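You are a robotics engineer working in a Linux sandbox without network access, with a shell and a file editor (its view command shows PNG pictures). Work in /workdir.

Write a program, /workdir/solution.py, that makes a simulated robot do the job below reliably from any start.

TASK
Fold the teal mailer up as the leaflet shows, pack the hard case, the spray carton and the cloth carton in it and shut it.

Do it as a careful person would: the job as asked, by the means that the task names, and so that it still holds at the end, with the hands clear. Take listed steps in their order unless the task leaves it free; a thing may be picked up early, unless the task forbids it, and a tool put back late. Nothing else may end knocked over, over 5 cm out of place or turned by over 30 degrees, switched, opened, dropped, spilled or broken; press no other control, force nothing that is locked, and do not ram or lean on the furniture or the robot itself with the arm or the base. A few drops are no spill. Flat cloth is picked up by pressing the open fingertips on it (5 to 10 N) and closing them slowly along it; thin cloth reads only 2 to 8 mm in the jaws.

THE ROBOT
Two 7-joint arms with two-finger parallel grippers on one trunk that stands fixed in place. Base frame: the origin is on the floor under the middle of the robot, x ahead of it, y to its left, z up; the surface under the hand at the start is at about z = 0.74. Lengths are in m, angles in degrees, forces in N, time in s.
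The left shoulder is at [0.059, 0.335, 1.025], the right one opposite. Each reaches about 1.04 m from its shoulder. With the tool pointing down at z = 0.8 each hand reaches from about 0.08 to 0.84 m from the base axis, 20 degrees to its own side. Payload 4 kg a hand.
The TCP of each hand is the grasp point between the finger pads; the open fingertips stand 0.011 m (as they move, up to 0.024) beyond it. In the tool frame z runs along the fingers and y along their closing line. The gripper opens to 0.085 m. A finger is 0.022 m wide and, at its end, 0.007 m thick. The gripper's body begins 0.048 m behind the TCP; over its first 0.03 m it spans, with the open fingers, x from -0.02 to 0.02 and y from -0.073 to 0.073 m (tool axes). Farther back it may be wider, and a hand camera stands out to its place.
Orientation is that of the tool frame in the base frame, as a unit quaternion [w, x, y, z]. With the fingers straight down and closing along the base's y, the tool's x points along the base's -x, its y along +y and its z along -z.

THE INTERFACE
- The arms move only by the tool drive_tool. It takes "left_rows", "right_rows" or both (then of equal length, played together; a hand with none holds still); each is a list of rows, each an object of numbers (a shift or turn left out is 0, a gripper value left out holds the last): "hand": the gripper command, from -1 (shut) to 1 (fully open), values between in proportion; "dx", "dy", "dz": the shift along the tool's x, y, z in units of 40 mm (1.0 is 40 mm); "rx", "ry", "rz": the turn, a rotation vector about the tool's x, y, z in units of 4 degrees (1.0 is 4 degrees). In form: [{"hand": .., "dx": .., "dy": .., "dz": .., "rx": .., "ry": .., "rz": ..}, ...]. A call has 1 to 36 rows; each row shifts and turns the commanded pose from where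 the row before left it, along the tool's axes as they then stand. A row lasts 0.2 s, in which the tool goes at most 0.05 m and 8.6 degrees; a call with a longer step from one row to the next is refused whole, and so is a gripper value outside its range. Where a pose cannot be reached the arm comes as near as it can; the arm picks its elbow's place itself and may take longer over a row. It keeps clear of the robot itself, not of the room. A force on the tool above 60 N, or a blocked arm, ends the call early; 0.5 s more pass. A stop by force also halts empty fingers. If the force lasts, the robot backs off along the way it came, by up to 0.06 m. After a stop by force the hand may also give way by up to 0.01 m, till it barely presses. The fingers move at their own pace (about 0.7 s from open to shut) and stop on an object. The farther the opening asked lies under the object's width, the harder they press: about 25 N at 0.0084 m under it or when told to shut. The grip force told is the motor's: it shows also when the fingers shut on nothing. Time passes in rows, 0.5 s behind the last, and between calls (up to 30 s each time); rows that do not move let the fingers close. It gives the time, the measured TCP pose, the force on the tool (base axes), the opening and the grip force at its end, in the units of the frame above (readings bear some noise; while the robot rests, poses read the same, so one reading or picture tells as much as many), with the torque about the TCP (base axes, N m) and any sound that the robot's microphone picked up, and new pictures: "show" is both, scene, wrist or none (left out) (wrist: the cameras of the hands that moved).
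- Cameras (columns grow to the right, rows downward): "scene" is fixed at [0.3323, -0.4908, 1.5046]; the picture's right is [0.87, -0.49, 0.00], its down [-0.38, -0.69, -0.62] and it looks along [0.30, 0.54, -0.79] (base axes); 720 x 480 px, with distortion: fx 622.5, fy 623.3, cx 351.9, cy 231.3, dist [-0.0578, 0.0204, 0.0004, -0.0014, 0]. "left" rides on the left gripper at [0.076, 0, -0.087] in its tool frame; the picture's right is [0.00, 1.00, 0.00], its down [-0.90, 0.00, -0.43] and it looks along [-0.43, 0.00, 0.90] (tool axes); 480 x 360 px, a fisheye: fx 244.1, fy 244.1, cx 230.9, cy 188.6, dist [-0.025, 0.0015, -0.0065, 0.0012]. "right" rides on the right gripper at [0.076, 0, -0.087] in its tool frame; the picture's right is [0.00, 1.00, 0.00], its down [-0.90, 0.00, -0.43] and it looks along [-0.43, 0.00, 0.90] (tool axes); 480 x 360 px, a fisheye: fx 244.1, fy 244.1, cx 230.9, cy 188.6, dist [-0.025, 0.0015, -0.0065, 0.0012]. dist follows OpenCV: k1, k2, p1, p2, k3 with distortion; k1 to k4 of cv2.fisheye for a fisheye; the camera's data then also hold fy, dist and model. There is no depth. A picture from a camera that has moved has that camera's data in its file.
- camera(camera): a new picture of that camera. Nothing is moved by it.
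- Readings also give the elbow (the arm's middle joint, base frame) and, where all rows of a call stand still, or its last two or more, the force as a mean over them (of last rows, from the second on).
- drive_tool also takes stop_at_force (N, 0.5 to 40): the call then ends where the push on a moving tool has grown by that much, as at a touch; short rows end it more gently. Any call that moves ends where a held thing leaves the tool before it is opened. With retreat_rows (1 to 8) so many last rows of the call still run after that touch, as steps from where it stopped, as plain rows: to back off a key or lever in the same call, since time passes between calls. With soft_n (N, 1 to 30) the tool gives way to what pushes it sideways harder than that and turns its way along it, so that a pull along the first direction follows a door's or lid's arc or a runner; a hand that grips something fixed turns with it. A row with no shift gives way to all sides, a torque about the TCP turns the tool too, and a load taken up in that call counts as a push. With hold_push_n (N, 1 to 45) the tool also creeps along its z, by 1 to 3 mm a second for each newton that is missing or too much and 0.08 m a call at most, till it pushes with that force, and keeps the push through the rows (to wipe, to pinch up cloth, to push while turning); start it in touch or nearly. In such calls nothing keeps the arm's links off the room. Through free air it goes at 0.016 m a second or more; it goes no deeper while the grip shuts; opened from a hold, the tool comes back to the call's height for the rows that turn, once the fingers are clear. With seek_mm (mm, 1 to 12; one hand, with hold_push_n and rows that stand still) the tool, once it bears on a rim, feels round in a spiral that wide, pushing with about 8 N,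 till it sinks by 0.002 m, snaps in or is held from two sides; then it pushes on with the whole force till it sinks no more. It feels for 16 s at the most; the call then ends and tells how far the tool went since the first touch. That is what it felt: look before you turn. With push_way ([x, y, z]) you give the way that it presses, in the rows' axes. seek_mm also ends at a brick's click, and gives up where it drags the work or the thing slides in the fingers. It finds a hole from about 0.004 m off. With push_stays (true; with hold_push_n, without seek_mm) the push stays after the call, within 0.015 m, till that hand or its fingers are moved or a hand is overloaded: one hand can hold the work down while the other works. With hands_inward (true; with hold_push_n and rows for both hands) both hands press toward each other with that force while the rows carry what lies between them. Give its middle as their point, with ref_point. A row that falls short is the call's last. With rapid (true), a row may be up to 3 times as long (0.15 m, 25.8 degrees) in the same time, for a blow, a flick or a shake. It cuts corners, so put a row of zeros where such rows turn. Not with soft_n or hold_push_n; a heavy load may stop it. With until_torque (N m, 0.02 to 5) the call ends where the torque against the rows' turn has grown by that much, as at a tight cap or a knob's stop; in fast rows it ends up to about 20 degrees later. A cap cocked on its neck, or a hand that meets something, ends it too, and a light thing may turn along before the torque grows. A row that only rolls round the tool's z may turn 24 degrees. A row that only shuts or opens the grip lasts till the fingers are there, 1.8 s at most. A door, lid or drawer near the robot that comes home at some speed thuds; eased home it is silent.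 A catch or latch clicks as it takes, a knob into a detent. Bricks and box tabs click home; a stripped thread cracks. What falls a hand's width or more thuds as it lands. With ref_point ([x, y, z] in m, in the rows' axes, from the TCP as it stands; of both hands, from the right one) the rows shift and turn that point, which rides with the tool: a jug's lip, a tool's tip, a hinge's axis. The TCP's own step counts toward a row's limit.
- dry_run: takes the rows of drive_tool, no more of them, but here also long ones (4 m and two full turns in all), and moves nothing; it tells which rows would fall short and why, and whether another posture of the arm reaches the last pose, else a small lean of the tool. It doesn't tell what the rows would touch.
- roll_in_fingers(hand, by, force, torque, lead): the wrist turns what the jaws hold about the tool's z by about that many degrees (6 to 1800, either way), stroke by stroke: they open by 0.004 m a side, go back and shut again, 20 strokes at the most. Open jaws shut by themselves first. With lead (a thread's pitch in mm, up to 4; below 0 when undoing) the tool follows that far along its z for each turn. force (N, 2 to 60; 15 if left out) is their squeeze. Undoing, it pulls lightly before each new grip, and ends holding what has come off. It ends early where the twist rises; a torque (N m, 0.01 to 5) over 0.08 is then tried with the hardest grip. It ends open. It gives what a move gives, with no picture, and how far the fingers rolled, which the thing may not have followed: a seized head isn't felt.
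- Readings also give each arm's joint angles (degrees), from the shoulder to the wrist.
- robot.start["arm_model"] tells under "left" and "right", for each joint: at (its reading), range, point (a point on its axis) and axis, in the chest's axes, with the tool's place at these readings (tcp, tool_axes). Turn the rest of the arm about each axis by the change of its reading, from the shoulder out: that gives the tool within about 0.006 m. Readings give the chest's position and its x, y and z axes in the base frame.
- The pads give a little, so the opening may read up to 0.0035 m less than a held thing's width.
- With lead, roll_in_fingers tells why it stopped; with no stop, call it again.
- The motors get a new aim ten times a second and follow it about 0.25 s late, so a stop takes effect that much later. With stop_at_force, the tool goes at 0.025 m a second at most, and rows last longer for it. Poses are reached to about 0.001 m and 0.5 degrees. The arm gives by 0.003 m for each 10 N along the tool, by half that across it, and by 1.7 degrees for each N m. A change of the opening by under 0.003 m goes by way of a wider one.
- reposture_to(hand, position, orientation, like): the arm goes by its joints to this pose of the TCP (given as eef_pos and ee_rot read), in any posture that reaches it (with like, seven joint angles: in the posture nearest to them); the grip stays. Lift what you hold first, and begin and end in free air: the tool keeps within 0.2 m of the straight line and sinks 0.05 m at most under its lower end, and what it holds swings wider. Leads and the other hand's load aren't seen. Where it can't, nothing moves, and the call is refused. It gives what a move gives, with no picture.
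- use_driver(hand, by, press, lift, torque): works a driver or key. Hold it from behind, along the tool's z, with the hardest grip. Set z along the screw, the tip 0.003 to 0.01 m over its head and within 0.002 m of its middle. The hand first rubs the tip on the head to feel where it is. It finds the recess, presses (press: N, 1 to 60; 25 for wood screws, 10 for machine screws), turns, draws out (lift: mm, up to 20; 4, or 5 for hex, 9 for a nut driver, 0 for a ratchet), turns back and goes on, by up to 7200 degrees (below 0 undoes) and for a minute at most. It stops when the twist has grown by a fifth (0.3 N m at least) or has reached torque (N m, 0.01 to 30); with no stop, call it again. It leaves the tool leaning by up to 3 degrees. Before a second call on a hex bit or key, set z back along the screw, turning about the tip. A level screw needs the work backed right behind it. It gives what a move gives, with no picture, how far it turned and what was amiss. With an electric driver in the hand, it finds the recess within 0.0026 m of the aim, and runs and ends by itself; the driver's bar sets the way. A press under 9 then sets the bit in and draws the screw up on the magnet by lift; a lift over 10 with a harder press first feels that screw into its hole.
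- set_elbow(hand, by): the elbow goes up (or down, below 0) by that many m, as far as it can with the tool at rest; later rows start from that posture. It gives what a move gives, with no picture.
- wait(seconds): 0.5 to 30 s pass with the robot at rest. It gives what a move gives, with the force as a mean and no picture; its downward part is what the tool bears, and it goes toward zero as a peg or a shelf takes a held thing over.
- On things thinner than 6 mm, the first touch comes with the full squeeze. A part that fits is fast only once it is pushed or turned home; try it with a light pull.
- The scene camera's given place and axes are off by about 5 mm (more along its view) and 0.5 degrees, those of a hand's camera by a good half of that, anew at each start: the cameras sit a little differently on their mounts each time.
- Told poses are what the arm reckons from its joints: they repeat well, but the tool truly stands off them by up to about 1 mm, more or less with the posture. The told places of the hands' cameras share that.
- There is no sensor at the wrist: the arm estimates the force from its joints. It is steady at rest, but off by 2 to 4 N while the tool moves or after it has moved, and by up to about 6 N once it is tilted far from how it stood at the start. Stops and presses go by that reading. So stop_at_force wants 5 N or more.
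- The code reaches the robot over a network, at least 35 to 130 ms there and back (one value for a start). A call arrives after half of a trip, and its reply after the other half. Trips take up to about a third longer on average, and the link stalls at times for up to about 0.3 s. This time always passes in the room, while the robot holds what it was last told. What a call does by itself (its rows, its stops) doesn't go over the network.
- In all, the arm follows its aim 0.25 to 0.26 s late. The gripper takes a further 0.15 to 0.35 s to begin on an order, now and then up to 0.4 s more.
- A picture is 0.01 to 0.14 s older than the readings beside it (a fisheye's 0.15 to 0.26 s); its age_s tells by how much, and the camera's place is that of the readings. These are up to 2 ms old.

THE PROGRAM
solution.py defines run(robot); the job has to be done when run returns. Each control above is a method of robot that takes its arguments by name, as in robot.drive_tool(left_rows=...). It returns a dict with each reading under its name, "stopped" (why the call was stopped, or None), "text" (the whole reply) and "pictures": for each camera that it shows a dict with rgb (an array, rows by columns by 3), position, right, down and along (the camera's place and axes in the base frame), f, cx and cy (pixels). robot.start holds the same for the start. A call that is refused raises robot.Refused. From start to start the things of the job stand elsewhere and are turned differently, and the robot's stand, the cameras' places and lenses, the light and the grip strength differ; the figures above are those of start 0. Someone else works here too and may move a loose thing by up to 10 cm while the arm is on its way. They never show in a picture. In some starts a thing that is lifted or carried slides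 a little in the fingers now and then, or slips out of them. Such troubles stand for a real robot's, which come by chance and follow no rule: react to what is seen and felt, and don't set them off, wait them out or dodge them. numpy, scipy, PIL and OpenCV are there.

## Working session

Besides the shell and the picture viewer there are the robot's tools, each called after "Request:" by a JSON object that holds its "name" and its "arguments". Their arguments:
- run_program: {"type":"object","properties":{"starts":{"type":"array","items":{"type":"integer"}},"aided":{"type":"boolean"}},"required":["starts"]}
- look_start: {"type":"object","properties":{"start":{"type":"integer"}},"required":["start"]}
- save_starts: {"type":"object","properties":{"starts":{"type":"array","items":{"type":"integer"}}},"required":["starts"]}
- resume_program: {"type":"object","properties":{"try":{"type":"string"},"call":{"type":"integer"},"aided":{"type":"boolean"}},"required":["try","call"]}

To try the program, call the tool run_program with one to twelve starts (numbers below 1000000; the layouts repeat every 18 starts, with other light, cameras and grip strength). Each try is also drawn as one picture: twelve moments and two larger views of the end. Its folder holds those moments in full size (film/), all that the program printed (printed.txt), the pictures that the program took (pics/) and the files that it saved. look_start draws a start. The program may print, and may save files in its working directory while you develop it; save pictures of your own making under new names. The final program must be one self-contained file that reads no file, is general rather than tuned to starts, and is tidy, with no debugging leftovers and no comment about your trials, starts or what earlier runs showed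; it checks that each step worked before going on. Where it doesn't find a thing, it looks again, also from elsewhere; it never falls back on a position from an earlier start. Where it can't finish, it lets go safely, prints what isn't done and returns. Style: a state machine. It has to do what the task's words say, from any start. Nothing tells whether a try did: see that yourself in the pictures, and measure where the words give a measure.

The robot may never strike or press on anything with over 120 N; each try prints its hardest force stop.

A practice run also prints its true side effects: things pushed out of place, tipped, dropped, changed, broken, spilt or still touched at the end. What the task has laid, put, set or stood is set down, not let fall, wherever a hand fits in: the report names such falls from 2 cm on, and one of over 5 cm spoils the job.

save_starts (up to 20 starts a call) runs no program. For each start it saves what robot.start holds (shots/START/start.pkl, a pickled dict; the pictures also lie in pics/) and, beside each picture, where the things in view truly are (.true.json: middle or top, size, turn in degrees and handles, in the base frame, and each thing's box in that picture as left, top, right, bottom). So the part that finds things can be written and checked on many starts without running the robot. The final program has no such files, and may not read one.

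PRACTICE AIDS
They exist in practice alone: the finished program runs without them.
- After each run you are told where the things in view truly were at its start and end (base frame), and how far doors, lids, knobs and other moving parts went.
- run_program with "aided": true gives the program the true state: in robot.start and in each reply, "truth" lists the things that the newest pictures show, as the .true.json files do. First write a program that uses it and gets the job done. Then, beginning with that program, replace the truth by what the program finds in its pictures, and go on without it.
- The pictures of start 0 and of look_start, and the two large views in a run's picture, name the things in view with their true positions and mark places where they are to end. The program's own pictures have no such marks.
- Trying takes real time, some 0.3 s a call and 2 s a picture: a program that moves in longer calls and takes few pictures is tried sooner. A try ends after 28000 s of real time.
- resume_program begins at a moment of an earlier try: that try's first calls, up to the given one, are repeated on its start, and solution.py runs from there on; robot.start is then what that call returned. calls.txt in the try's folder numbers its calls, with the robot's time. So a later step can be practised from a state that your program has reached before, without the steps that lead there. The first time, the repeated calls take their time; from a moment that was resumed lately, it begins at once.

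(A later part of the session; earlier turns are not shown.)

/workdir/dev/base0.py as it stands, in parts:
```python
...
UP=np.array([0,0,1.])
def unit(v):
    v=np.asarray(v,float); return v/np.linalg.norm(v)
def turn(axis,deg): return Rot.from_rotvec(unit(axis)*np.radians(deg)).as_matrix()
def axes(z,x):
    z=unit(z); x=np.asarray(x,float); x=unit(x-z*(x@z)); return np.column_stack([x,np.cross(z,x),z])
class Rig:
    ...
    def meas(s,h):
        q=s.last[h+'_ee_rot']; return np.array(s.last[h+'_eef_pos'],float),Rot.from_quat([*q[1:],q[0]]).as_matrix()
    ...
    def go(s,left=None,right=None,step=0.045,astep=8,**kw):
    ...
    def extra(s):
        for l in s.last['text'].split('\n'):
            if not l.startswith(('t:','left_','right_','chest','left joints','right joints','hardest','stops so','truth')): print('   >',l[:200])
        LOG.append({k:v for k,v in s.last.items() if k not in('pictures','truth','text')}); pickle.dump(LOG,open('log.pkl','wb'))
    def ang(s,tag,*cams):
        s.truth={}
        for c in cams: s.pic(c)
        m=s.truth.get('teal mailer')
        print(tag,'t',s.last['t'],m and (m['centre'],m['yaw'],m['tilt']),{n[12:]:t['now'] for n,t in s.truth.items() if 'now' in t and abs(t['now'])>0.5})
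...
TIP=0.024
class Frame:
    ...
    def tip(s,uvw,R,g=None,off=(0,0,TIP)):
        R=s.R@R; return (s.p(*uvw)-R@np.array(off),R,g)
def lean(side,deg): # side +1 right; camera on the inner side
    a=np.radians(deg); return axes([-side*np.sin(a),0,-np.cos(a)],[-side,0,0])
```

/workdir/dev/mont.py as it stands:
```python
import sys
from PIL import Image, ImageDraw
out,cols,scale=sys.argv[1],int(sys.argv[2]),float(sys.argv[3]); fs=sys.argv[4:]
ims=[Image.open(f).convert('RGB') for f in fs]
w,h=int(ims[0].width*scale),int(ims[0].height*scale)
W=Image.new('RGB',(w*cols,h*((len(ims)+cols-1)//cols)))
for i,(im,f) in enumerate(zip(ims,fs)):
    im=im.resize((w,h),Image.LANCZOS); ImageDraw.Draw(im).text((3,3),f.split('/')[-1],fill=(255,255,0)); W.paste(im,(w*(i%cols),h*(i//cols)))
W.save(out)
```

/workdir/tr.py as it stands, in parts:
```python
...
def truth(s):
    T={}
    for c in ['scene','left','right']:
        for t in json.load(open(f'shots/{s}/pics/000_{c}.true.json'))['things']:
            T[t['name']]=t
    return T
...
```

View /workdir/pics/a.png

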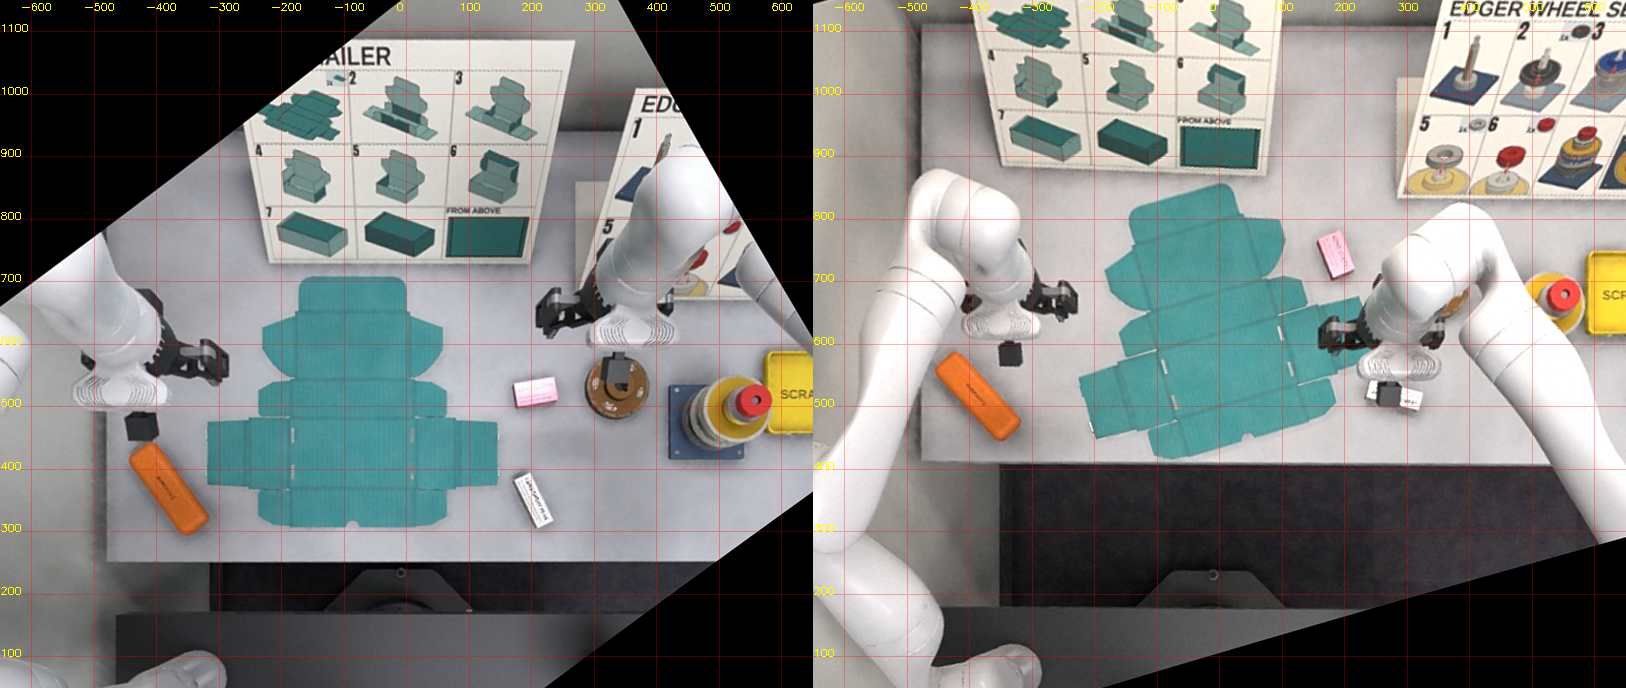

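```bash
cd /workdir; cat >> dev/base0.py <<'E'
def ik(h,p,R,sw,flip=1):
    sg=1 if h=='left' else -1
    S=np.array([0.06,0.33*sg,1.025]); W=p-0.3095*R[:,2]; d=np.linalg.norm(W-S); n=(W-S)/d
    a,b=0.4207,0.3144; c=np.clip((a*a+d*d-b*b)/(2*a*d),-1,1)
    up=unit(UP-n*n[2]); o=np.cross(up,n)*sg; s=np.radians(sw)
    e=n*c+np.sqrt(1-c*c)*(up*np.cos(s)+o*np.sin(s)); f=unit(W-S-a*e)
    q=[];M=np.eye(3)
    for v,fl in ((e,1),(f,1),(R[:,2],flip)):
        v=M.T@v; az=np.degrees(np.arctan2(fl*v[1],fl*v[0])); el=fl*np.degrees(np.arccos(np.clip(v[2],-1,1))); q+=[az,el]; M=M@turn(UP,az)@turn([0,1,0],el)
    x=-M.T@R[:,0]; q.append(np.degrees(np.arctan2(x[1],x[0])))
    return np.array(q)*[-sg,1,sg,1,sg,1,sg]
def posture(g,h,w,sw=0,flip=1):
    q=ik(h,w[0],w[1],sw,flip); x=Rot.from_matrix(w[1]).as_quat()
    g.last=g.robot.reposture_to(hand=h,position=[float(v) for v in w[0]],orientation=[float(v) for v in (x[3],*x[:3])],like=[float(v) for v in q]); g.extra()
    g.pose[h]=(w[0],w[1]); print('posture',q.round(0),g.last[h+'_joint angles'],g.last['t'])
E
cat > dev/e3.py <<'E'
def run(robot):
    g=Rig(robot); F=Frame(0.55,-0.012,16); O=(0,0,0.011)
    def now(*n):
        return [g.truth.get('teal mailer '+k,{}).get('now') for k in n]
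    def rep(tag):
        p,R=g.meas('right'); print(tag,'err',(F.R.T@(p-g.pose['right'][0])*1000).round(1),'F',(F.R.T@g.last['right_ft_force']).round(1),'z %.4f'%p[2],g.truth['teal mailer']['centre'],g.truth['teal mailer']['tilt'])
    D=lean(-1,0)
    posture(g,'left',F.tip((0,30,150),D,1,O))
    g.go(left=[F.tip((0,30,10),D,1,O)]); g.go(left=[F.tip((0,30,0),D,1,O),(None,None),(None,None)],step=0.004); g.rep('press','left')
    F=Frame(0.50,0.03,0)
    g.go(left=[F.tip((0,30,0),D,1,O),(None,None),(None,None)],step=0.01,astep=4); g.rep('drag','left')
    g.go(left=[F.tip((0,30,120),D,1,O)]); g.ang('dragged','left')
    m=g.truth['teal mailer']; F=Frame(*m['centre'][:2],m['yaw']+90)
    if m['centre'][0]>0.51: return
    RR=turn([1,0,0],20)@lean(1,15); U=45; RL=lean(-1,30)
    g.go(left=[F.tip((-50,-10,150),RL,-1),F.tip((0,-15,18),RL)])
    posture(g,'right',F.tip((120,-130,150),RR),10)
    g.go(right=[F.tip((U,-135,30),RR,-1),F.tip((U,-135,-10),RR)])
    g.go(left=[F.tip((0,-15,3+5.5-12),RL),(None,None),(None,None)],step=0.003); g.rep('hold','left')
    for v,w in ((-117,-10),(-117,0),(-113,8),(-110,14),(-105,18)):
        g.go(right=[F.tip((U,v,w),RR),(None,None),(None,None)],step=0.005,show='wrist'); rep(str(now('front wall')))
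    for a in (45,60,90,110):
        r=np.radians(a); c=np.array([-56.5-45*np.cos(r)-8.5,1.5+45*np.sin(r)-3])
        g.go(right=[F.tip((U,*c),RR),(None,None),(None,None)],step=0.008,show='wrist'); rep('held'+str(now('front wall')))
        g.go(right=[F.tip((U,-135,c[1]-10),RR)],step=0.015); g.ang('free','right')
        g.last=robot.wait(seconds=5); g.ang('wait','right')
        if a<110: g.go(right=[F.tip((U,-135,-10),RR),F.tip((U,-117,-10),RR),F.tip((U,-115,8),RR),F.tip((U,-100,22),RR)],step=0.008)
    g.last=robot.wait(seconds=30); g.ang('wait','right')
E
cat dev/base0.py dev/e3.py > solution.py
```

```text
(no output)
```

Request:
{"name": "run_program", "arguments": {"starts": [6], "aided": true}}

```text
start 6: the program ran to its end; ended at 14 s after 6 calls; force stops 0; side effects: none; picture: runs/010_start6/film.png
truly, at the start (base frame, m): teal mailer middle [0.55, -0.012, 0.741], turned -74.0 degrees; hard case middle [0.498, 0.383, 0.757], turned 43.0 degrees; teal mailer inside top [0.554, -0.01, 0.743], turned -74.0 degrees; spray carton middle [0.504, -0.275, 0.751], turned 76.0 degrees; cloth carton middle [0.727, -0.183, 0.749], turned -158.0 degrees; teal mailer left inner wall middle [0.492, 0.184, 0.741], turned to 0.0 degrees (shut 90.0, open 0.0); teal mailer left wall top middle [0.502, 0.151, 0.741], turned to 0.0 degrees (shut 90.0, open 0.0); teal mailer left back ear middle [0.598, 0.133, 0.741], turned to 0.0 degrees (shut 90.0, open 0.0); teal mailer left outer wall middle [0.512, 0.118, 0.741], turned to -0.0 degrees (shut 90.0, open 0.0); teal mailer left lid wing middle [0.685, 0.148, 0.741], turned to 0.0 degrees (shut 90.0, open 0.0); teal mailer right front ear middle [0.502, -0.156, 0.741], turned to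 -0.0 degrees (shut 90.0, open 0.0); teal mailer right wall top middle [0.598, -0.175, 0.741], turned to 0.0 degrees (shut 90.0, open 0.0); teal mailer right outer wall middle [0.588, -0.141, 0.741], turned to -0.0 degrees (shut 90.0, open 0.0); teal mailer right inner wall middle [0.608, -0.207, 0.741], turned to 0.0 degrees (shut 90.0, open 0.0); teal mailer front wall middle [0.466, -0.036, 0.741], turned to 0.0 degrees (shut 90.0, open 0.0); teal mailer left front ear middle [0.431, 0.084, 0.741], turned to -0.0 degrees (shut 90.0, open 0.0)
truly, at the end (base frame, m): teal mailer middle [0.536, 0.0, 0.741], turned -75.0 degrees; hard case middle [0.498, 0.383, 0.757], turned 43.0 degrees; teal mailer inside top [0.54, 0.001, 0.743], turned -75.0 degrees; spray carton middle [0.504, -0.275, 0.751], turned 76.0 degrees; cloth carton middle [0.727, -0.183, 0.749], turned -158.0 degrees; teal mailer back wall middle [0.621, 0.022, 0.741], turned to 0.0 degrees (shut 90.0, open 0.0); teal mailer front wall middle [0.451, -0.023, 0.742], turned to 0.1 degrees (shut 90.0, open 0.0); teal mailer left outer wall middle [0.501, 0.13, 0.742], turned to 0.0 degrees (shut 90.0, open 0.0); teal mailer left back ear middle [0.588, 0.143, 0.742], turned to 0.0 degrees (shut 90.0, open 0.0); teal mailer left front ear middle [0.42, 0.098, 0.742], turned to 0.0 degrees (shut 90.0, open 0.0); teal mailer left wall top middle [0.492, 0.164, 0.742], turned to -0.0 degrees (shut 90.0, open 0.0); teal mailer right outer wall middle [0.571, -0.131, 0.742], turned to 0.0 degrees (shut 90.0, open 0.0); teal mailer left inner wall middle [0.484, 0.197, 0.742], turned to -0.0 degrees (shut 90.0, open 0.0); teal mailer lid middle [0.705, 0.045, 0.742], turned to 0.0 degrees (shut 90.0, open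 0.0); teal mailer right back ear middle [0.652, -0.099, 0.742], turned to 0.0 degrees (shut 90.0, open 0.0); teal mailer right front ear middle [0.485, -0.143, 0.742], turned to 0.0 degrees (shut 90.0, open 0.0)
truly, parts that move: teal mailer left inner wall turns from 90 (shut) to 0 (open) degrees: 0 at the start, 0 to 0 on the way, -0 at the end; teal mailer left wall top turns from 90 (shut) to 0 (open) degrees: 0 at the start, 0 to 0 on the way, -0 at the end; teal mailer left back ear turns from 90 (shut) to 0 (open) degrees: 0 at the start, 0 to 0 on the way, 0 at the end; teal mailer left outer wall turns from 90 (shut) to 0 (open) degrees: -0 at the start, -0 to -0 on the way, 0 at the end; teal mailer left lid wing turns from 90 (shut) to 0 (open) degrees: 0 at the start, 0 to 0 on the way, 0 at the end; teal mailer right front ear turns from 90 (shut) to 0 (open) degrees: -0 at the start, -0 to -0 on the way, 0 at the end; teal mailer right wall top turns from 90 (shut) to 0 (open) degrees: 0 at the start, 0 to 0 on the way, -0 at the end; teal mailer right outer wall turns from 90 (shut) to 0 (open) degrees: -0 at the start, -0 to -0 on the way, 0 at the end
posture [33. 49. -0. 58.  0. 73. 41.] [31.8, 48.7, -2.0, 58.4, 1.5, 72.9, 40.3] 6.7
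press left t 9.8 [ 0.5787 -0.0033  0.754 ] err [-0.1  0.4  3. ] ang 0.2 F [-1.8, 2.0, 5.0] w 0.0853
drag left t 12.1 [0.5309 0.029  0.7539] err [ 0.9 -1.   2.9] ang 0.3 F [2.6, -0.9, 3.6] w 0.0857
dragged t 13.4 ([0.536, 0.0, 0.741], -75.0, 0) {}
```

```bash
cd /workdir; python3 - <<'E'
s=open('dev/e3.py').read()
a=s.index("    D=lean(-1,0)"); b=s.index("    RR=turn")
s=s[:a]+'''    DL,DR=lean(-1,0),lean(1,0)
    posture(g,'left',F.tip((-135,0,150),DL)); posture(g,'right',F.tip((135,0,150),DR))
    both=lambda w,n=0,**k:g.go(left=[F.tip((-135,0,w),DL,-1)]+[(None,None)]*n,right=[F.tip((135,0,w),DR,-1)]+[(None,None)]*n,**k)
    both(10); both(-1,2,step=0.004); g.rep('press','left','right')
    F=Frame(0.55,0.03,16); both(-1,2,step=0.01); g.rep('drag','left','right'); g.ang('dragged','left')
    F=Frame(0.55,0.03,8); both(-1,0,step=0.01); F=Frame(0.55,0.03,0); both(-1,2,step=0.01); g.rep('drag','left','right'); g.ang('dragged','left')
    F=Frame(0.50,0.03,0); both(-1,2,step=0.003); g.rep('drag','left','right'); g.ang('dragged','left')
    both(100)
    m=g.truth['teal mailer']; F=Frame(*m['centre'][:2],m['yaw']+90)
    if m['centre'][0]>0.512: return
'''+s[b:]
open('dev/e3.py','w').write(s)
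E
cat dev/base0.py dev/e3.py > solution.py
```

```text
(no output)
```

Request:
{"name": "run_program", "arguments": {"starts": [6], "aided": true}}

```text
start 6: the program ran to its end; ended at 24 s after 12 calls; force stops 0; side effects: none; picture: runs/011_start6/film.png
truly, at the start (base frame, m): teal mailer middle [0.55, -0.012, 0.741], turned -74.0 degrees; hard case middle [0.498, 0.383, 0.757], turned 43.0 degrees; teal mailer inside top [0.554, -0.01, 0.743], turned -74.0 degrees; spray carton middle [0.504, -0.275, 0.751], turned 76.0 degrees; cloth carton middle [0.727, -0.183, 0.749], turned -158.0 degrees; teal mailer left inner wall middle [0.492, 0.184, 0.741], turned to 0.0 degrees (shut 90.0, open 0.0); teal mailer left wall top middle [0.502, 0.151, 0.741], turned to 0.0 degrees (shut 90.0, open 0.0); teal mailer left back ear middle [0.598, 0.133, 0.741], turned to 0.0 degrees (shut 90.0, open 0.0); teal mailer left outer wall middle [0.512, 0.118, 0.741], turned to -0.0 degrees (shut 90.0, open 0.0); teal mailer left lid wing middle [0.685, 0.148, 0.741], turned to 0.0 degrees (shut 90.0, open 0.0); teal mailer right front ear middle [0.502, -0.156, 0.741], turned to -0.0 degrees (shut 90.0, open 0.0); teal mailer right wall top middle [0.598, -0.175, 0.741], turned to 0.0 degrees (shut 90.0, open 0.0); teal mailer right outer wall middle [0.588, -0.141, 0.741], turned to -0.0 degrees (shut 90.0, open 0.0); teal mailer right inner wall middle [0.608, -0.207, 0.741], turned to 0.0 degrees (shut 90.0, open 0.0); teal mailer front wall middle [0.466, -0.036, 0.741], turned to 0.0 degrees (shut 90.0, open 0.0); teal mailer left front ear middle [0.431, 0.084, 0.741], turned to -0.0 degrees (shut 90.0, open 0.0)
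truly, at the end (base frame, m): teal mailer middle [0.516, 0.016, 0.742], turned -80.0 degrees; hard case middle [0.498, 0.383, 0.757], turned 43.0 degrees; teal mailer inside top [0.52, 0.016, 0.743], turned -80.0 degrees; spray carton middle [0.504, -0.275, 0.751], turned 76.0 degrees; cloth carton middle [0.727, -0.183, 0.749], turned -158.0 degrees; teal mailer left outer wall middle [0.494, 0.149, 0.742], turned to -0.0 degrees (shut 90.0, open 0.0); teal mailer left wall top middle [0.488, 0.183, 0.742], turned to 0.5 degrees (shut 90.0, open 0.0); teal mailer right outer wall middle [0.539, -0.117, 0.742], turned to -0.0 degrees (shut 90.0, open 0.0); teal mailer right front ear middle [0.452, -0.122, 0.742], turned to 0.1 degrees (shut 90.0, open 0.0); teal mailer left inner wall middle [0.483, 0.217, 0.742], turned to 0.0 degrees (shut 90.0, open 0.0); teal mailer right wall top middle [0.544, -0.152, 0.742], turned to 0.3 degrees (shut 90.0, open 0.0); teal mailer left back ear middle [0.581, 0.153, 0.742], turned to 0.1 degrees (shut 90.0, open 0.0); teal mailer right inner wall middle [0.55, -0.186, 0.742], turned to -0.0 degrees (shut 90.0, open 0.0); teal mailer left front ear middle [0.41, 0.125, 0.742], turned to 0.0 degrees (shut 90.0, open 0.0); teal mailer right back ear middle [0.622, -0.093, 0.742], turned to 0.1 degrees (shut 90.0, open 0.0); teal mailer front wall middle [0.43, 0.001, 0.742], turned to 0.1 degrees (shut 90.0, open 0.0)
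truly, parts that move: teal mailer left inner wall turns from 90 (shut) to 0 (open) degrees: 0 at the start, 0 to 0 on the way, 0 at the end; teal mailer left wall top turns from 90 (shut) to 0 (open) degrees: 0 at the start, 0 to 0.5 on the way, 0.5 at the end; teal mailer left back ear turns from 90 (shut) to 0 (open) degrees: 0 at the start, 0 to 0.1 on the way, 0.1 at the end; teal mailer left outer wall turns from 90 (shut) to 0 (open) degrees: -0 at the start, -0 to -0 on the way, -0 at the end; teal mailer left lid wing turns from 90 (shut) to 0 (open) degrees: 0 at the start, 0 to 0 on the way, 0 at the end; teal mailer right front ear turns from 90 (shut) to 0 (open) degrees: -0 at the start, -0 to 0.1 on the way, 0.1 at the end; teal mailer right wall top turns from 90 (shut) to 0 (open) degrees: 0 at the start, 0 to 0.3 on the way, 0.3 at the end; teal mailer right outer wall turns from 90 (shut) to 0 (open) degrees: -0 at the start, -0 to -0 on the way, -0 at the end
posture [25. 33.  0. 87. -0. 60. 49.] [24.6, 32.7, -0.6, 87.0, 0.3, 60.4, 48.7] 6.2
posture [20. 40.  0. 73. -0. 67. 86.] [18.9, 40.1, -0.9, 73.1, 0.6, 66.9, 86.1] 9.9
press left t 13.5 [0.5136 0.1173 0.7668] err [ 0.8 -0.5  3.8] ang 0.2 F [0.4, 0.5, 6.9] w 0.0
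press right t 13.5 [ 0.5873 -0.1417  0.766 ] err [0.1 0.1 3. ] ang 0.1 F [-0.3, 0.0, 5.8] w 0.0
drag left t 15.5 [0.5134 0.1569 0.7668] err [ 0.6 -2.9  3.8] ang 0.4 F [-0.3, -3.7, 6.0] w 0.0
drag right t 15.5 [ 0.5879 -0.1008  0.7661] err [ 0.7 -1.   3.1] ang 0.1 F [0.4, -2.6, 6.2] w 0.0
dragged t 15.5 ([0.549, 0.013, 0.741], -74.0, 0) {}
drag left t 18.1 [0.5486 0.164  0.7668] err [-1.4 -1.   3.8] ang 0.3 F [-4.8, 1.6, 8.9] w 0.0
drag right t 18.1 [ 0.5521 -0.1042  0.7663] err [2.1 0.8 3.3] ang 0.3 F [4.3, 0.9, 5.1] w 0.0
dragged t 18.1 ([0.551, 0.015, 0.741], -81.0, 0) {}
drag left t 22.6 [0.5042 0.1645 0.7668] err [ 4.2 -0.5  3.8] ang 0.6 F [3.7, -0.1, 7.6] w 0.0
drag right t 22.6 [ 0.5035 -0.1045  0.7663] err [3.5 0.5 3.3] ang 0.4 F [5.1, -0.3, 8.0] w 0.0
dragged t 22.6 ([0.517, 0.016, 0.741], -80.0, 0) {}
```

```bash
cd /workdir; python3 - <<'E'
s=open('dev/e3.py').read()
a=s.index("    posture(g,'left',F.tip((-135"); b=s.index("    RR=turn")
s=s[:a]+'''    both=lambda w,n=0,**k:g.go(left=[F.tip((-135,0,w),DL,-1)]+[(None,None)]*n,right=[F.tip((135,0,w),DR,-1)]+[(None,None)]*n,**k)
    for i in range(4):
        g.ang('at','left'); m=g.truth['teal mailer']; c=np.array([*m['centre'][:2],m['yaw']+90]); F=Frame(*c)
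        if abs(c[2])<2 and c[0]<0.508: break
        both(10); both(-3,2,step=0.004)
        F=Frame(*(c+(np.array([0.5,0.02,0])-c)*1.6)); both(-3,2,step=0.01); both(60)
    both(100)
'''+s[b:]
open('dev/e3.py','w').write(s)
E
cat dev/base0.py dev/e3.py > solution.py
```

```text
(no output)
```

Request:
{"name": "resume_program", "arguments": {"try": "011_start6", "call": 12, "aided": true}}

```text
start 6: the program ran to its end; ended at 145 s after 55 calls; force stops 0; side effects: mo box is still touched; picture: runs/012_start6/film.png
truly, at the start (base frame, m): teal mailer middle [0.55, -0.012, 0.741], turned -74.0 degrees; hard case middle [0.498, 0.383, 0.757], turned 43.0 degrees; teal mailer inside top [0.554, -0.01, 0.743], turned -74.0 degrees; spray carton middle [0.504, -0.275, 0.751], turned 76.0 degrees; cloth carton middle [0.727, -0.183, 0.749], turned -158.0 degrees; teal mailer left inner wall middle [0.492, 0.184, 0.741], turned to 0.0 degrees (shut 90.0, open 0.0); teal mailer left wall top middle [0.502, 0.151, 0.741], turned to 0.0 degrees (shut 90.0, open 0.0); teal mailer left back ear middle [0.598, 0.133, 0.741], turned to 0.0 degrees (shut 90.0, open 0.0); teal mailer left outer wall middle [0.512, 0.118, 0.741], turned to -0.0 degrees (shut 90.0, open 0.0); teal mailer left lid wing middle [0.685, 0.148, 0.741], turned to 0.0 degrees (shut 90.0, open 0.0); teal mailer right front ear middle [0.502, -0.156, 0.741], turned to -0.0 degrees (shut 90.0, open 0.0); teal mailer right wall top middle [0.598, -0.175, 0.741], turned to 0.0 degrees (shut 90.0, open 0.0); teal mailer right outer wall middle [0.588, -0.141, 0.741], turned to -0.0 degrees (shut 90.0, open 0.0); teal mailer right inner wall middle [0.608, -0.207, 0.741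], turned to 0.0 degrees (shut 90.0, open 0.0); teal mailer front wall middle [0.466, -0.036, 0.741], turned to 0.0 degrees (shut 90.0, open 0.0); teal mailer left front ear middle [0.431, 0.084, 0.741], turned to -0.0 degrees (shut 90.0, open 0.0)
truly, at the end (base frame, m): teal mailer middle [0.506, 0.018, 0.741], turned -88.0 degrees; hard case middle [0.498, 0.383, 0.757], turned 43.0 degrees; teal mailer inside top [0.51, 0.019, 0.743], turned -88.0 degrees; spray carton middle [0.504, -0.275, 0.751], turned 76.0 degrees; cloth carton middle [0.727, -0.183, 0.749], turned -158.0 degrees; teal mailer front wall middle [0.418, 0.016, 0.742], turned to 1.3 degrees (shut 90.0, open 0.0); teal mailer back wall middle [0.594, 0.021, 0.741], turned to -0.0 degrees (shut 90.0, open 0.0); teal mailer right front ear middle [0.423, -0.109, 0.742], turned to 0.1 degrees (shut 90.0, open 0.0); teal mailer left outer wall middle [0.501, 0.153, 0.742], turned to 0.0 degrees (shut 90.0, open 0.0); teal mailer left front ear middle [0.415, 0.141, 0.742], turned to 0.0 degrees (shut 90.0, open 0.0); teal mailer right outer wall middle [0.51, -0.116, 0.741], turned to 0.0 degrees (shut 90.0, open 0.0); teal mailer left back ear middle [0.588, 0.146, 0.742], turned to 0.0 degrees (shut 90.0, open 0.0); teal mailer left wall top middle [0.5, 0.188, 0.742], turned to 0.5 degrees (shut 90.0, open 0.0); teal mailer right back ear middle [0.596, -0.104, 0.742], turned to 0.1 degrees (shut 90.0, open 0.0); teal mailer right wall top middle [0.511, -0.151, 0.742], turned to 0.5 degrees (shut 90.0, open 0.0); teal mailer left inner wall middle [0.499, 0.222, 0.742], turned to -0.0 degrees (shut 90.0, open 0.0)
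truly, parts that move: teal mailer left inner wall turns from 90 (shut) to 0 (open) degrees: 0 at the start, 0 to 0 on the way, -0 at the end; teal mailer left wall top turns from 90 (shut) to 0 (open) degrees: 0 at the start, 0 to 0.6 on the way, 0.5 at the end; teal mailer left back ear turns from 90 (shut) to 0 (open) degrees: 0 at the start, 0 to 0.1 on the way, 0 at the end; teal mailer left outer wall turns from 90 (shut) to 0 (open) degrees: -0 at the start, -0 to -0 on the way, 0 at the end; teal mailer left lid wing turns from 90 (shut) to 0 (open) degrees: 0 at the start, 0 to 0 on the way, 0 at the end; teal mailer right front ear turns from 90 (shut) to 0 (open) degrees: -0 at the start, -0 to 0.1 on the way, 0.1 at the end; teal mailer right wall top turns from 90 (shut) to 0 (open) degrees: 0 at the start, 0 to 0.6 on the way, 0.5 at the end; teal mailer right outer wall turns from 90 (shut) to 0 (open) degrees: -0 at the start, -0 to -0 on the way, 0 at the end
at t 23.9 ([0.516, 0.016, 0.742], -80.0, 0) {}
at t 30.6 ([0.509, 0.018, 0.742], -87.0, 0) {'left wall top': 0.6, 'right wall top': 0.6}
at t 36.2 ([0.505, 0.019, 0.742], -88.0, 0) {'left wall top': 0.6, 'right wall top': 0.6}
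at t 41.7 ([0.505, 0.019, 0.741], -88.0, 0) {'left wall top': 0.6, 'right wall top': 0.6}
posture [ -7.  11. -51. 135.  39.  16.  14.] [-4.1, 11.9, -47.9, 134.0, 40.5, 16.9, 13.2] 53.7
hold left t 59.4 [0.4833 0.0337 0.7687] err [ 1.   0.8 11.4] ang 0.3 F [-6.3, 6.9, 24.1] w 0.0
[0.0] err [-0.2 -0.9 -0.4] F [-3.  -2.8 -0.5] z 0.7514 [0.504, 0.02, 0.741] 0
[1.0] err [-0.1 -0.1 -0.1] F [-2.3  0.2 -0.7] z 0.7617 [0.504, 0.02, 0.741] 0
[1.0] err [-0.4  0.1  0.2] F [-2.3 -0.2 -0.9] z 0.7700 [0.504, 0.02, 0.741] 0
[1.0] err [ 0.2 -0.2  0.2] F [-2.6  0.2 -1. ] z 0.7760 [0.504, 0.019, 0.741] 0
[1.0] err [-0.2  0.1  0.2] F [-2.8 -0.5 -0.3] z 0.7800 [0.504, 0.019, 0.741] 0
held[1.0] err [ 0.3  0.2 -0.2] F [-2.9  0.2 -0.4] z 0.7919 [0.504, 0.019, 0.741] 0
free t 69.5 ([0.504, 0.019, 0.741], -88.0, 0) {'front wall': 1.0, 'left wall top': 0.6, 'right wall top': 0.6}
wait t 75.3 ([0.505, 0.019, 0.741], -88.0, 0) {'front wall': 0.9, 'left wall top': 0.6, 'right wall top': 0.6}
held[1.2] err [-0.9 -0.2  0.2] F [-3.   1.2  0.3] z 0.7995 [0.505, 0.019, 0.741] 0
free t 81.8 ([0.505, 0.019, 0.741], -88.0, 0) {'front wall': 1.2, 'left wall top': 0.6, 'right wall top': 0.6}
wait t 87.5 ([0.505, 0.019, 0.741], -88.0, 0) {'front wall': 1.2, 'left wall top': 0.6, 'right wall top': 0.6}
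held[1.2] err [-0.4 -0.5  0.2] F [-2.6  0.5  0.6] z 0.8055 [0.505, 0.019, 0.741] 0
free t 94.9 ([0.505, 0.019, 0.741], -88.0, 0) {'front wall': 1.2, 'left wall top': 0.6, 'right wall top': 0.6}
wait t 100.7 ([0.505, 0.019, 0.741], -88.0, 0) {'front wall': 1.2, 'left wall top': 0.6, 'right wall top': 0.6}
held[1.3] err [-0.2  0.2  0.4] F [-3.1 -0.6 -0.6] z 0.8030 [0.505, 0.019, 0.741] 0
free t 108.7 ([0.505, 0.019, 0.741], -88.0, 0) {'front wall': 1.3, 'left wall top': 0.6, 'right wall top': 0.6}
wait t 114.4 ([0.505, 0.019, 0.741], -88.0, 0) {'front wall': 1.3, 'left wall top': 0.6, 'right wall top': 0.6}
wait t 145.2 ([0.506, 0.018, 0.741], -88.0, 0) {'front wall': 1.3}
```

```bash
cd /workdir; ls runs/012_start6/pics | grep png | tr '\n' ' '; python3 dev/mont.py pics/m.png 3 1 $(ls runs/012_start6/pics/*right.png | sed -n '2,4p')
```

```text
018_left.png 024_left.png 030_left.png 036_left.png 049_right.png 050_right.png 051_right.png 052_right.png 054_right.png 055_right.png 057_right.png 060_right.png 062_right.png 065_right.png 068_right.png 070_right.png 073_right.png 076_right.png 078_right.png 081_right.png 084_right.png 087_right.png 
```

View /workdir/pics/m.png

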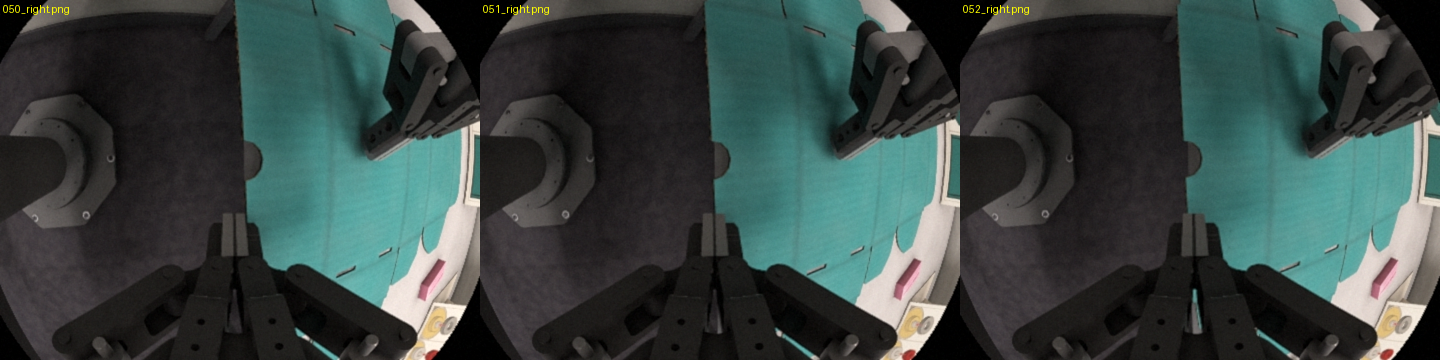

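```bash
cd /workdir; grep -n reposture runs/012_start6/calls.txt; python3 - <<'E'
s=open('dev/e3.py').read()
a=s.index("    both=lambda"); b=s.index("    RR=turn")
s=s[:a]+'''    g.ang('at','left'); m=g.truth['teal mailer']; F=Frame(*m['centre'][:2],m['yaw']+90)
'''+s[b:]
open('dev/e3.py','w').write(s)
E
cat dev/base0.py dev/e3.py > solution.py
```

```text
1:1 6.2 s reposture_to
2:2 9.9 s reposture_to
35:35 53.7 s reposture_to
```

Request:
{"name": "resume_program", "arguments": {"try": "012_start6", "call": 29, "aided": true}}

```text
start 6: the program ran to its end; ended at 139 s after 35 calls; force stops 0; side effects: mo box is still touched; picture: runs/013_start6/film.png
truly, at the start (base frame, m): teal mailer middle [0.55, -0.012, 0.741], turned -74.0 degrees; hard case middle [0.498, 0.383, 0.757], turned 43.0 degrees; teal mailer inside top [0.554, -0.01, 0.743], turned -74.0 degrees; spray carton middle [0.504, -0.275, 0.751], turned 76.0 degrees; cloth carton middle [0.727, -0.183, 0.749], turned -158.0 degrees; teal mailer left inner wall middle [0.492, 0.184, 0.741], turned to 0.0 degrees (shut 90.0, open 0.0); teal mailer left wall top middle [0.502, 0.151, 0.741], turned to 0.0 degrees (shut 90.0, open 0.0); teal mailer left back ear middle [0.598, 0.133, 0.741], turned to 0.0 degrees (shut 90.0, open 0.0); teal mailer left outer wall middle [0.512, 0.118, 0.741], turned to -0.0 degrees (shut 90.0, open 0.0); teal mailer left lid wing middle [0.685, 0.148, 0.741], turned to 0.0 degrees (shut 90.0, open 0.0); teal mailer right front ear middle [0.502, -0.156, 0.741], turned to -0.0 degrees (shut 90.0, open 0.0); teal mailer right wall top middle [0.598, -0.175, 0.741], turned to 0.0 degrees (shut 90.0, open 0.0); teal mailer right outer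 wall middle [0.588, -0.141, 0.741], turned to -0.0 degrees (shut 90.0, open 0.0); teal mailer right inner wall middle [0.608, -0.207, 0.741], turned to 0.0 degrees (shut 90.0, open 0.0); teal mailer front wall middle [0.466, -0.036, 0.741], turned to 0.0 degrees (shut 90.0, open 0.0); teal mailer left front ear middle [0.431, 0.084, 0.741], turned to -0.0 degrees (shut 90.0, open 0.0)
truly, at the end (base frame, m): teal mailer middle [0.512, 0.02, 0.741], turned -86.0 degrees; hard case middle [0.498, 0.383, 0.757], turned 43.0 degrees; teal mailer inside top [0.516, 0.02, 0.743], turned -86.0 degrees; spray carton middle [0.504, -0.275, 0.751], turned 76.0 degrees; cloth carton middle [0.727, -0.183, 0.749], turned -158.0 degrees; teal mailer front wall middle [0.424, 0.013, 0.741], turned to 0.0 degrees (shut 90.0, open 0.0); teal mailer back wall middle [0.6, 0.026, 0.741], turned to 0.0 degrees (shut 90.0, open 0.0); teal mailer right front ear middle [0.434, -0.111, 0.742], turned to 0.1 degrees (shut 90.0, open 0.0); teal mailer left outer wall middle [0.502, 0.154, 0.742], turned to 0.4 degrees (shut 90.0, open 0.0); teal mailer left front ear middle [0.416, 0.138, 0.742], turned to 0.0 degrees (shut 90.0, open 0.0); teal mailer right outer wall middle [0.522, -0.115, 0.742], turned to 0.0 degrees (shut 90.0, open 0.0); teal mailer left back ear middle [0.589, 0.151, 0.742], turned to 0.2 degrees (shut 90.0, open 0.0); teal mailer left wall top middle [0.499, 0.189, 0.742], turned to 0.5 degrees (shut 90.0, open 0.0); teal mailer right back ear middle [0.607, -0.099, 0.742], turned to 0.1 degrees (shut 90.0, open 0.0); teal mailer right wall top middle [0.524, -0.15, 0.742], turned to 0.5 degrees (shut 90.0, open 0.0); teal mailer left inner wall middle [0.497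, 0.223, 0.742], turned to -0.0 degrees (shut 90.0, open 0.0)
truly, parts that move: teal mailer left inner wall turns from 90 (shut) to 0 (open) degrees: 0 at the start, 0 to 0 on the way, -0 at the end; teal mailer left wall top turns from 90 (shut) to 0 (open) degrees: 0 at the start, 0 to 0.6 on the way, 0.5 at the end; teal mailer left back ear turns from 90 (shut) to 0 (open) degrees: 0 at the start, 0 to 0.2 on the way, 0.2 at the end; teal mailer left outer wall turns from 90 (shut) to 0 (open) degrees: -0 at the start, -0 to 0.5 on the way, 0.4 at the end; teal mailer left lid wing turns from 90 (shut) to 0 (open) degrees: 0 at the start, 0 to 0 on the way, 0 at the end; teal mailer right front ear turns from 90 (shut) to 0 (open) degrees: -0 at the start, -0 to 0.1 on the way, 0.1 at the end; teal mailer right wall top turns from 90 (shut) to 0 (open) degrees: 0 at the start, 0 to 0.6 on the way, 0.5 at the end; teal mailer right outer wall turns from 90 (shut) to 0 (open) degrees: -0 at the start, -0 to 0.1 on the way, 0 at the end
at t 42.9 ([0.505, 0.019, 0.741], -88.0, 0) {'left wall top': 0.6, 'right wall top': 0.6}
posture [ -9.  11. -48. 134.  27.  15.  34.] [-7.3, 12.6, -45.3, 132.8, 27.5, 15.4, 34.1] 48.2
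hold left t 53.0 [0.4894 0.031  0.7689] err [-0.2  0.5 11.6] ang 0.5 F [-5.2, 6.3, 22.2] w 0.0
[0.0] err [ 1.7 -5.5 -0.5] F [ 0.1 -9.9  3. ] z 0.7513 [0.509, 0.02, 0.741] 0
[7.0] err [ 2.1 -4.  -2.4] F [ 0.5 -6.  -2.5] z 0.7594 [0.51, 0.02, 0.741] 0
[10.1] err [ 2.2 -4.8 -2.2] F [ 0.7 -7.4 -2.9] z 0.7676 [0.512, 0.02, 0.741] 0
[0.0] err [ 0.3 -0.3  0. ] F [-2.2 -0.4 -0.6] z 0.7758 [0.512, 0.02, 0.741] 0
[0.0] err [-0.3 -0.8 -0.2] F [-2.7 -0.4 -0.7] z 0.7796 [0.512, 0.02, 0.741] 0
held[0.0] err [ 0.2 -0.3 -0.1] F [-3.4 -0.1 -1. ] z 0.7920 [0.512, 0.02, 0.741] 0
free t 63.1 ([0.512, 0.02, 0.741], -86.0, 0) {}
wait t 68.9 ([0.512, 0.02, 0.741], -86.0, 0) {}
held[0.0] err [-0.4 -0.2 -0.1] F [-3.2  0.7 -0.9] z 0.7992 [0.512, 0.02, 0.741] 0
free t 75.3 ([0.512, 0.02, 0.741], -86.0, 0) {}
wait t 81.0 ([0.512, 0.02, 0.741], -86.0, 0) {}
held[0.2] err [-0.9 -1.1 -0.5] F [-2.5  0.3  0.3] z 0.8048 [0.512, 0.02, 0.741] 0
free t 88.4 ([0.512, 0.02, 0.741], -86.0, 0) {}
wait t 94.2 ([0.512, 0.02, 0.741], -86.0, 0) {}
held[0.0] err [-0.2 -0.2 -0.1] F [-2.9  1.2 -0.7] z 0.8025 [0.512, 0.02, 0.741] 0
free t 102.2 ([0.512, 0.02, 0.741], -86.0, 0) {}
wait t 107.9 ([0.512, 0.02, 0.741], -86.0, 0) {}
wait t 138.7 ([0.512, 0.02, 0.741], -86.0, 0) {}
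```

```bash
cd /workdir; cat > dev/e2.py <<'E'
def run(robot):
    g=Rig(robot); F=Frame(0.55,-0.012,16.4)
    def now(*n):
        return [g.truth.get('teal mailer '+k,{}).get('now') for k in n]
    def rep(tag):
        p,R=g.meas('right'); print(tag,'err',(F.R.T@(p-g.pose['right'][0])*1000).round(1),'F',(F.R.T@g.last['right_ft_force']).round(1),'z %.4f'%p[2],g.truth['teal mailer']['centre'],g.truth['teal mailer']['tilt'])
    U=35; RL=lean(-1,35); N=axes([0,0,-1],[0,-1,0]); ST=[(None,None)]*2
    posture(g,'left',F.tip((-50,-15,150),RL),0)
    g.go(left=[F.tip((5,-15,18),RL,-1)],right=[F.tip((120,-130,150),N,-1),F.tip((U,-130,10),N)])
    g.go(left=[F.tip((5,-15,3+6.3-13),RL)]+ST,step=0.003); g.rep('hold','left')
    off=(-0.011,0,TIP)
    for R,pre,dz in ((N,5,-1),(turn([1,0,0],-3)@N,7,-1),(turn([1,0,0],2)@N,8,-0.5)):
        g.go(right=[F.tip((U,-125,20),R,-1,off),F.tip((U,-125,4),R,-1,off)])
        arc=lambda a:F.tip((U,-56.5-(62.5-pre)*np.cos(np.radians(a)),(62.5-pre)*np.sin(np.radians(a))+dz),R,-1,off)
        g.go(right=[F.tip((U,-125,dz),R,-1,off)]+ST+[arc(0)]+ST,step=0.003); rep('push')
        g.go(right=[arc(a) for a in (8,16,24,32,40)],show='wrist'); rep(str(now('front wall')))
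        g.go(right=[F.tip((U,-135,45),R,-1,off)],step=0.015); g.ang('free','right')
        if now('front wall')[0]>3: break
    else: return
    g.last=robot.wait(seconds=5); g.ang('wait','right')
    R=N
    for a in (45,60,90,110):
        g.go(right=[F.tip((U,-135,2),R,-1,off),F.tip((U,-119,1),R,-1,off),F.tip((U,-112,10),R,-1,off)],step=0.008)
        r=np.radians(a); c=np.array([-56.5-63*np.cos(r)-1.5,63*np.sin(r)-15]) if a<=90 else [-58-48*np.cos(r),48*np.sin(r)]
        g.go(right=[F.tip((U,*c),R,-1,off)]+ST,step=0.008,show='wrist'); rep('held'+str(now('front wall')))
        g.go(right=[F.tip((U,-135,c[1]-10),R,-1,off)],step=0.015); g.ang('free','right')
        g.last=robot.wait(seconds=5); g.ang('wait','right')
    g.last=robot.wait(seconds=30); g.ang('wait','right')
E
cat dev/base0.py dev/e2.py > solution.py
```

```text
(no output)
```

Request:
{"name": "run_program", "arguments": {"starts": [6], "aided": true}}

```text
start 6: the program ran to its end; ended at 30 s after 18 calls; force stops 0; side effects: mo box is still touched; picture: runs/014_start6/film.png
truly, at the start (base frame, m): teal mailer middle [0.55, -0.012, 0.741], turned -74.0 degrees; hard case middle [0.498, 0.383, 0.757], turned 43.0 degrees; teal mailer inside top [0.554, -0.01, 0.743], turned -74.0 degrees; spray carton middle [0.504, -0.275, 0.751], turned 76.0 degrees; cloth carton middle [0.727, -0.183, 0.749], turned -158.0 degrees; teal mailer left inner wall middle [0.492, 0.184, 0.741], turned to 0.0 degrees (shut 90.0, open 0.0); teal mailer left wall top middle [0.502, 0.151, 0.741], turned to 0.0 degrees (shut 90.0, open 0.0); teal mailer left back ear middle [0.598, 0.133, 0.741], turned to 0.0 degrees (shut 90.0, open 0.0); teal mailer left outer wall middle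 [0.512, 0.118, 0.741], turned to -0.0 degrees (shut 90.0, open 0.0); teal mailer left lid wing middle [0.685, 0.148, 0.741], turned to 0.0 degrees (shut 90.0, open 0.0); teal mailer right front ear middle [0.502, -0.156, 0.741], turned to -0.0 degrees (shut 90.0, open 0.0); teal mailer right wall top middle [0.598, -0.175, 0.741], turned to 0.0 degrees (shut 90.0, open 0.0); teal mailer right outer wall middle [0.588, -0.141, 0.741], turned to -0.0 degrees (shut 90.0, open 0.0); teal mailer right inner wall middle [0.608, -0.207, 0.741], turned to 0.0 degrees (shut 90.0, open 0.0); teal mailer front wall middle [0.466, -0.036, 0.741], turned to 0.0 degrees (shut 90.0, open 0.0); teal mailer left front ear middle [0.431, 0.084, 0.741], turned to -0.0 degrees (shut 90.0, open 0.0)
truly, at the end (base frame, m): teal mailer middle [0.554, -0.011, 0.741], turned -73.0 degrees; hard case middle [0.498, 0.383, 0.757], turned 43.0 degrees; teal mailer inside top [0.557, -0.01, 0.743], turned -73.0 degrees; spray carton middle [0.504, -0.275, 0.751], turned 76.0 degrees; cloth carton middle [0.727, -0.183, 0.749], turned -158.0 degrees; teal mailer front wall middle [0.47, -0.038, 0.741], turned to 0.0 degrees (shut 90.0, open 0.0); teal mailer back wall middle [0.638, 0.015, 0.742], turned to 0.0 degrees (shut 90.0, open 0.0); teal mailer left outer wall middle [0.513, 0.117, 0.742], turned to 0.5 degrees (shut 90.0, open 0.0); teal mailer right front ear middle [0.508, -0.156, 0.742], turned to 0.0 degrees (shut 90.0, open 0.0); teal mailer left front ear middle [0.434, 0.082, 0.742], turned to 0.0 degrees (shut 90.0, open 0.0); teal mailer right outer wall middle [0.594, -0.14, 0.742], turned to 0.0 degrees (shut 90.0, open 0.0); teal mailer left back ear middle [0.599,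 0.134, 0.742], turned to 0.0 degrees (shut 90.0, open 0.0); teal mailer left wall top middle [0.503, 0.151, 0.742], turned to -0.0 degrees (shut 90.0, open 0.0); teal mailer right back ear middle [0.673, -0.105, 0.742], turned to 0.0 degrees (shut 90.0, open 0.0); teal mailer right wall top middle [0.604, -0.174, 0.742], turned to -0.0 degrees (shut 90.0, open 0.0); teal mailer lid middle [0.72, 0.041, 0.742], turned to -0.0 degrees (shut 90.0, open 0.0)
truly, parts that move: teal mailer left inner wall turns from 90 (shut) to 0 (open) degrees: 0 at the start, 0 to 0 on the way, 0 at the end; teal mailer left wall top turns from 90 (shut) to 0 (open) degrees: 0 at the start, 0 to 0 on the way, -0 at the end; teal mailer left back ear turns from 90 (shut) to 0 (open) degrees: 0 at the start, 0 to 0 on the way, 0 at the end; teal mailer left outer wall turns from 90 (shut) to 0 (open) degrees: -0 at the start, -0 to 0.5 on the way, 0.5 at the end; teal mailer left lid wing turns from 90 (shut) to 0 (open) degrees: 0 at the start, 0 to 0 on the way, 0 at the end; teal mailer right front ear turns from 90 (shut) to 0 (open) degrees: -0 at the start, -0 to -0 on the way, 0 at the end; teal mailer right wall top turns from 90 (shut) to 0 (open) degrees: 0 at the start, 0 to 0 on the way, -0 at the end; teal mailer right outer wall turns from 90 (shut) to 0 (open) degrees: -0 at the start, -0 to -0 on the way, 0 at the end
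posture [ 16.  29.  -0. 107. -55.  36. 101.] [13.8, 29.6, -2.4, 107.0, -53.5, 35.8, 100.6] 4.4
hold left t 9.4 [ 0.5332 -0.007   0.7686] err [ 0.1  0.8 12.6] ang 0.6 F [-7.3, 7.0, 24.3] w 0.0
push err [-0.5 -5.1  0.5] F [ 1.6 -7.8  5.1] z 0.7635 [0.55, -0.012, 0.741] 0
[0.5] err [-0.5 -0.5 -0.3] F [-0.  1.  0.] z 0.7997 [0.552, -0.011, 0.741] 0
free t 15.9 ([0.552, -0.011, 0.741], -73.0, 0) {}
push err [-0.7 -5.1  0.4] F [-0.8 -8.3  4.2] z 0.7639 [0.552, -0.012, 0.741] 0
[0.0] err [-0.4 -0.6 -0.2] F [ 0.7 -0.1 -1.1] z 0.7990 [0.553, -0.011, 0.741] 0
free t 22.7 ([0.553, -0.011, 0.741], -73.0, 0) {}
push err [-0.4 -4.3  0.8] F [ 0.9 -6.5  4.6] z 0.7639 [0.553, -0.011, 0.741] 0
[0.0] err [-0.3 -0.6 -0.1] F [-0.5  0.   0. ] z 0.7980 [0.554, -0.011, 0.741] 0
free t 29.5 ([0.554, -0.011, 0.741], -73.0, 0) {}
```

```bash
cd /workdir; cat > dev/e3.py <<'E'
def tipz(w): return 0.011+0.013*np.interp(w,[0,.02,.04,.06,.085],[1,.95,.79,.52,0])
def run(robot):
    g=Rig(robot); ST=[(None,None)]*2
    def now(*n):
        return [g.truth.get('teal mailer '+k,{}).get('now') for k in n]
    def rep(tag):
        p,R=g.meas('right'); print(tag,'err',(F.R.T@(p-g.pose['right'][0])*1000).round(1),'F',(F.R.T@g.last['right_ft_force']).round(1),'w',g.last['right_gripper_width'],g.truth['teal mailer']['centre'],g.truth['teal mailer']['tilt'])
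    g.ang('at','left'); m=g.truth['teal mailer']; F=Frame(*m['centre'][:2],m['yaw']+90)
    U=55; RL=lean(-1,30); W=0.03; gr=W/0.0425-1
    def fin(a,d=12,e=None,gap=0):
        e=np.radians(max(50,a) if e is None else e); a=np.radians(a)
        v=-56.5-62.5*np.cos(a)-1.5*np.sin(a)+d*np.cos(e)-gap*np.sin(e); w=1.5+62.5*np.sin(a)-1.5*np.cos(a)-d*np.sin(e)-gap*np.cos(e)
        return F.tip((U,v,w),axes([0,np.cos(e),-np.sin(e)],[-1,0,0]),gr,(0,-W/2,tipz(W)))
    g.go(left=[F.tip((-50,-10,150),RL,-1),F.tip((-10,-10,18),RL)])
    posture(g,'right',fin(0,-80,60),10)
    g.go(right=[fin(0,-20),fin(0,-10,gap=5),fin(0,12,gap=5)],step=0.02)
    g.go(left=[F.tip((-10,-10,3+5.5-13),RL)]+ST,step=0.003); g.rep('hold','left')
    a0=0
    for a in (10,20,30,45,60,90,110):
        g.go(right=[fin(x) for x in np.arange(a0+5,a+1,5)]+ST,show='wrist'); rep('held %d '%a+str(now('front wall'))); a0=a
        if a<30: continue
        a0=max(0,a-50)
        g.go(right=[fin(x) for x in np.arange(a-5,a0-1,-5)],show='wrist'); rep('  free '+str(now('front wall')))
        if a>=90: g.last=robot.wait(seconds=5); g.ang('  wait','right')
    for k in range(2):
        g.last=robot.wait(seconds=30); g.ang('wait','right')
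E
cat dev/base0.py dev/e3.py > solution.py
```

```text
(no output)
```

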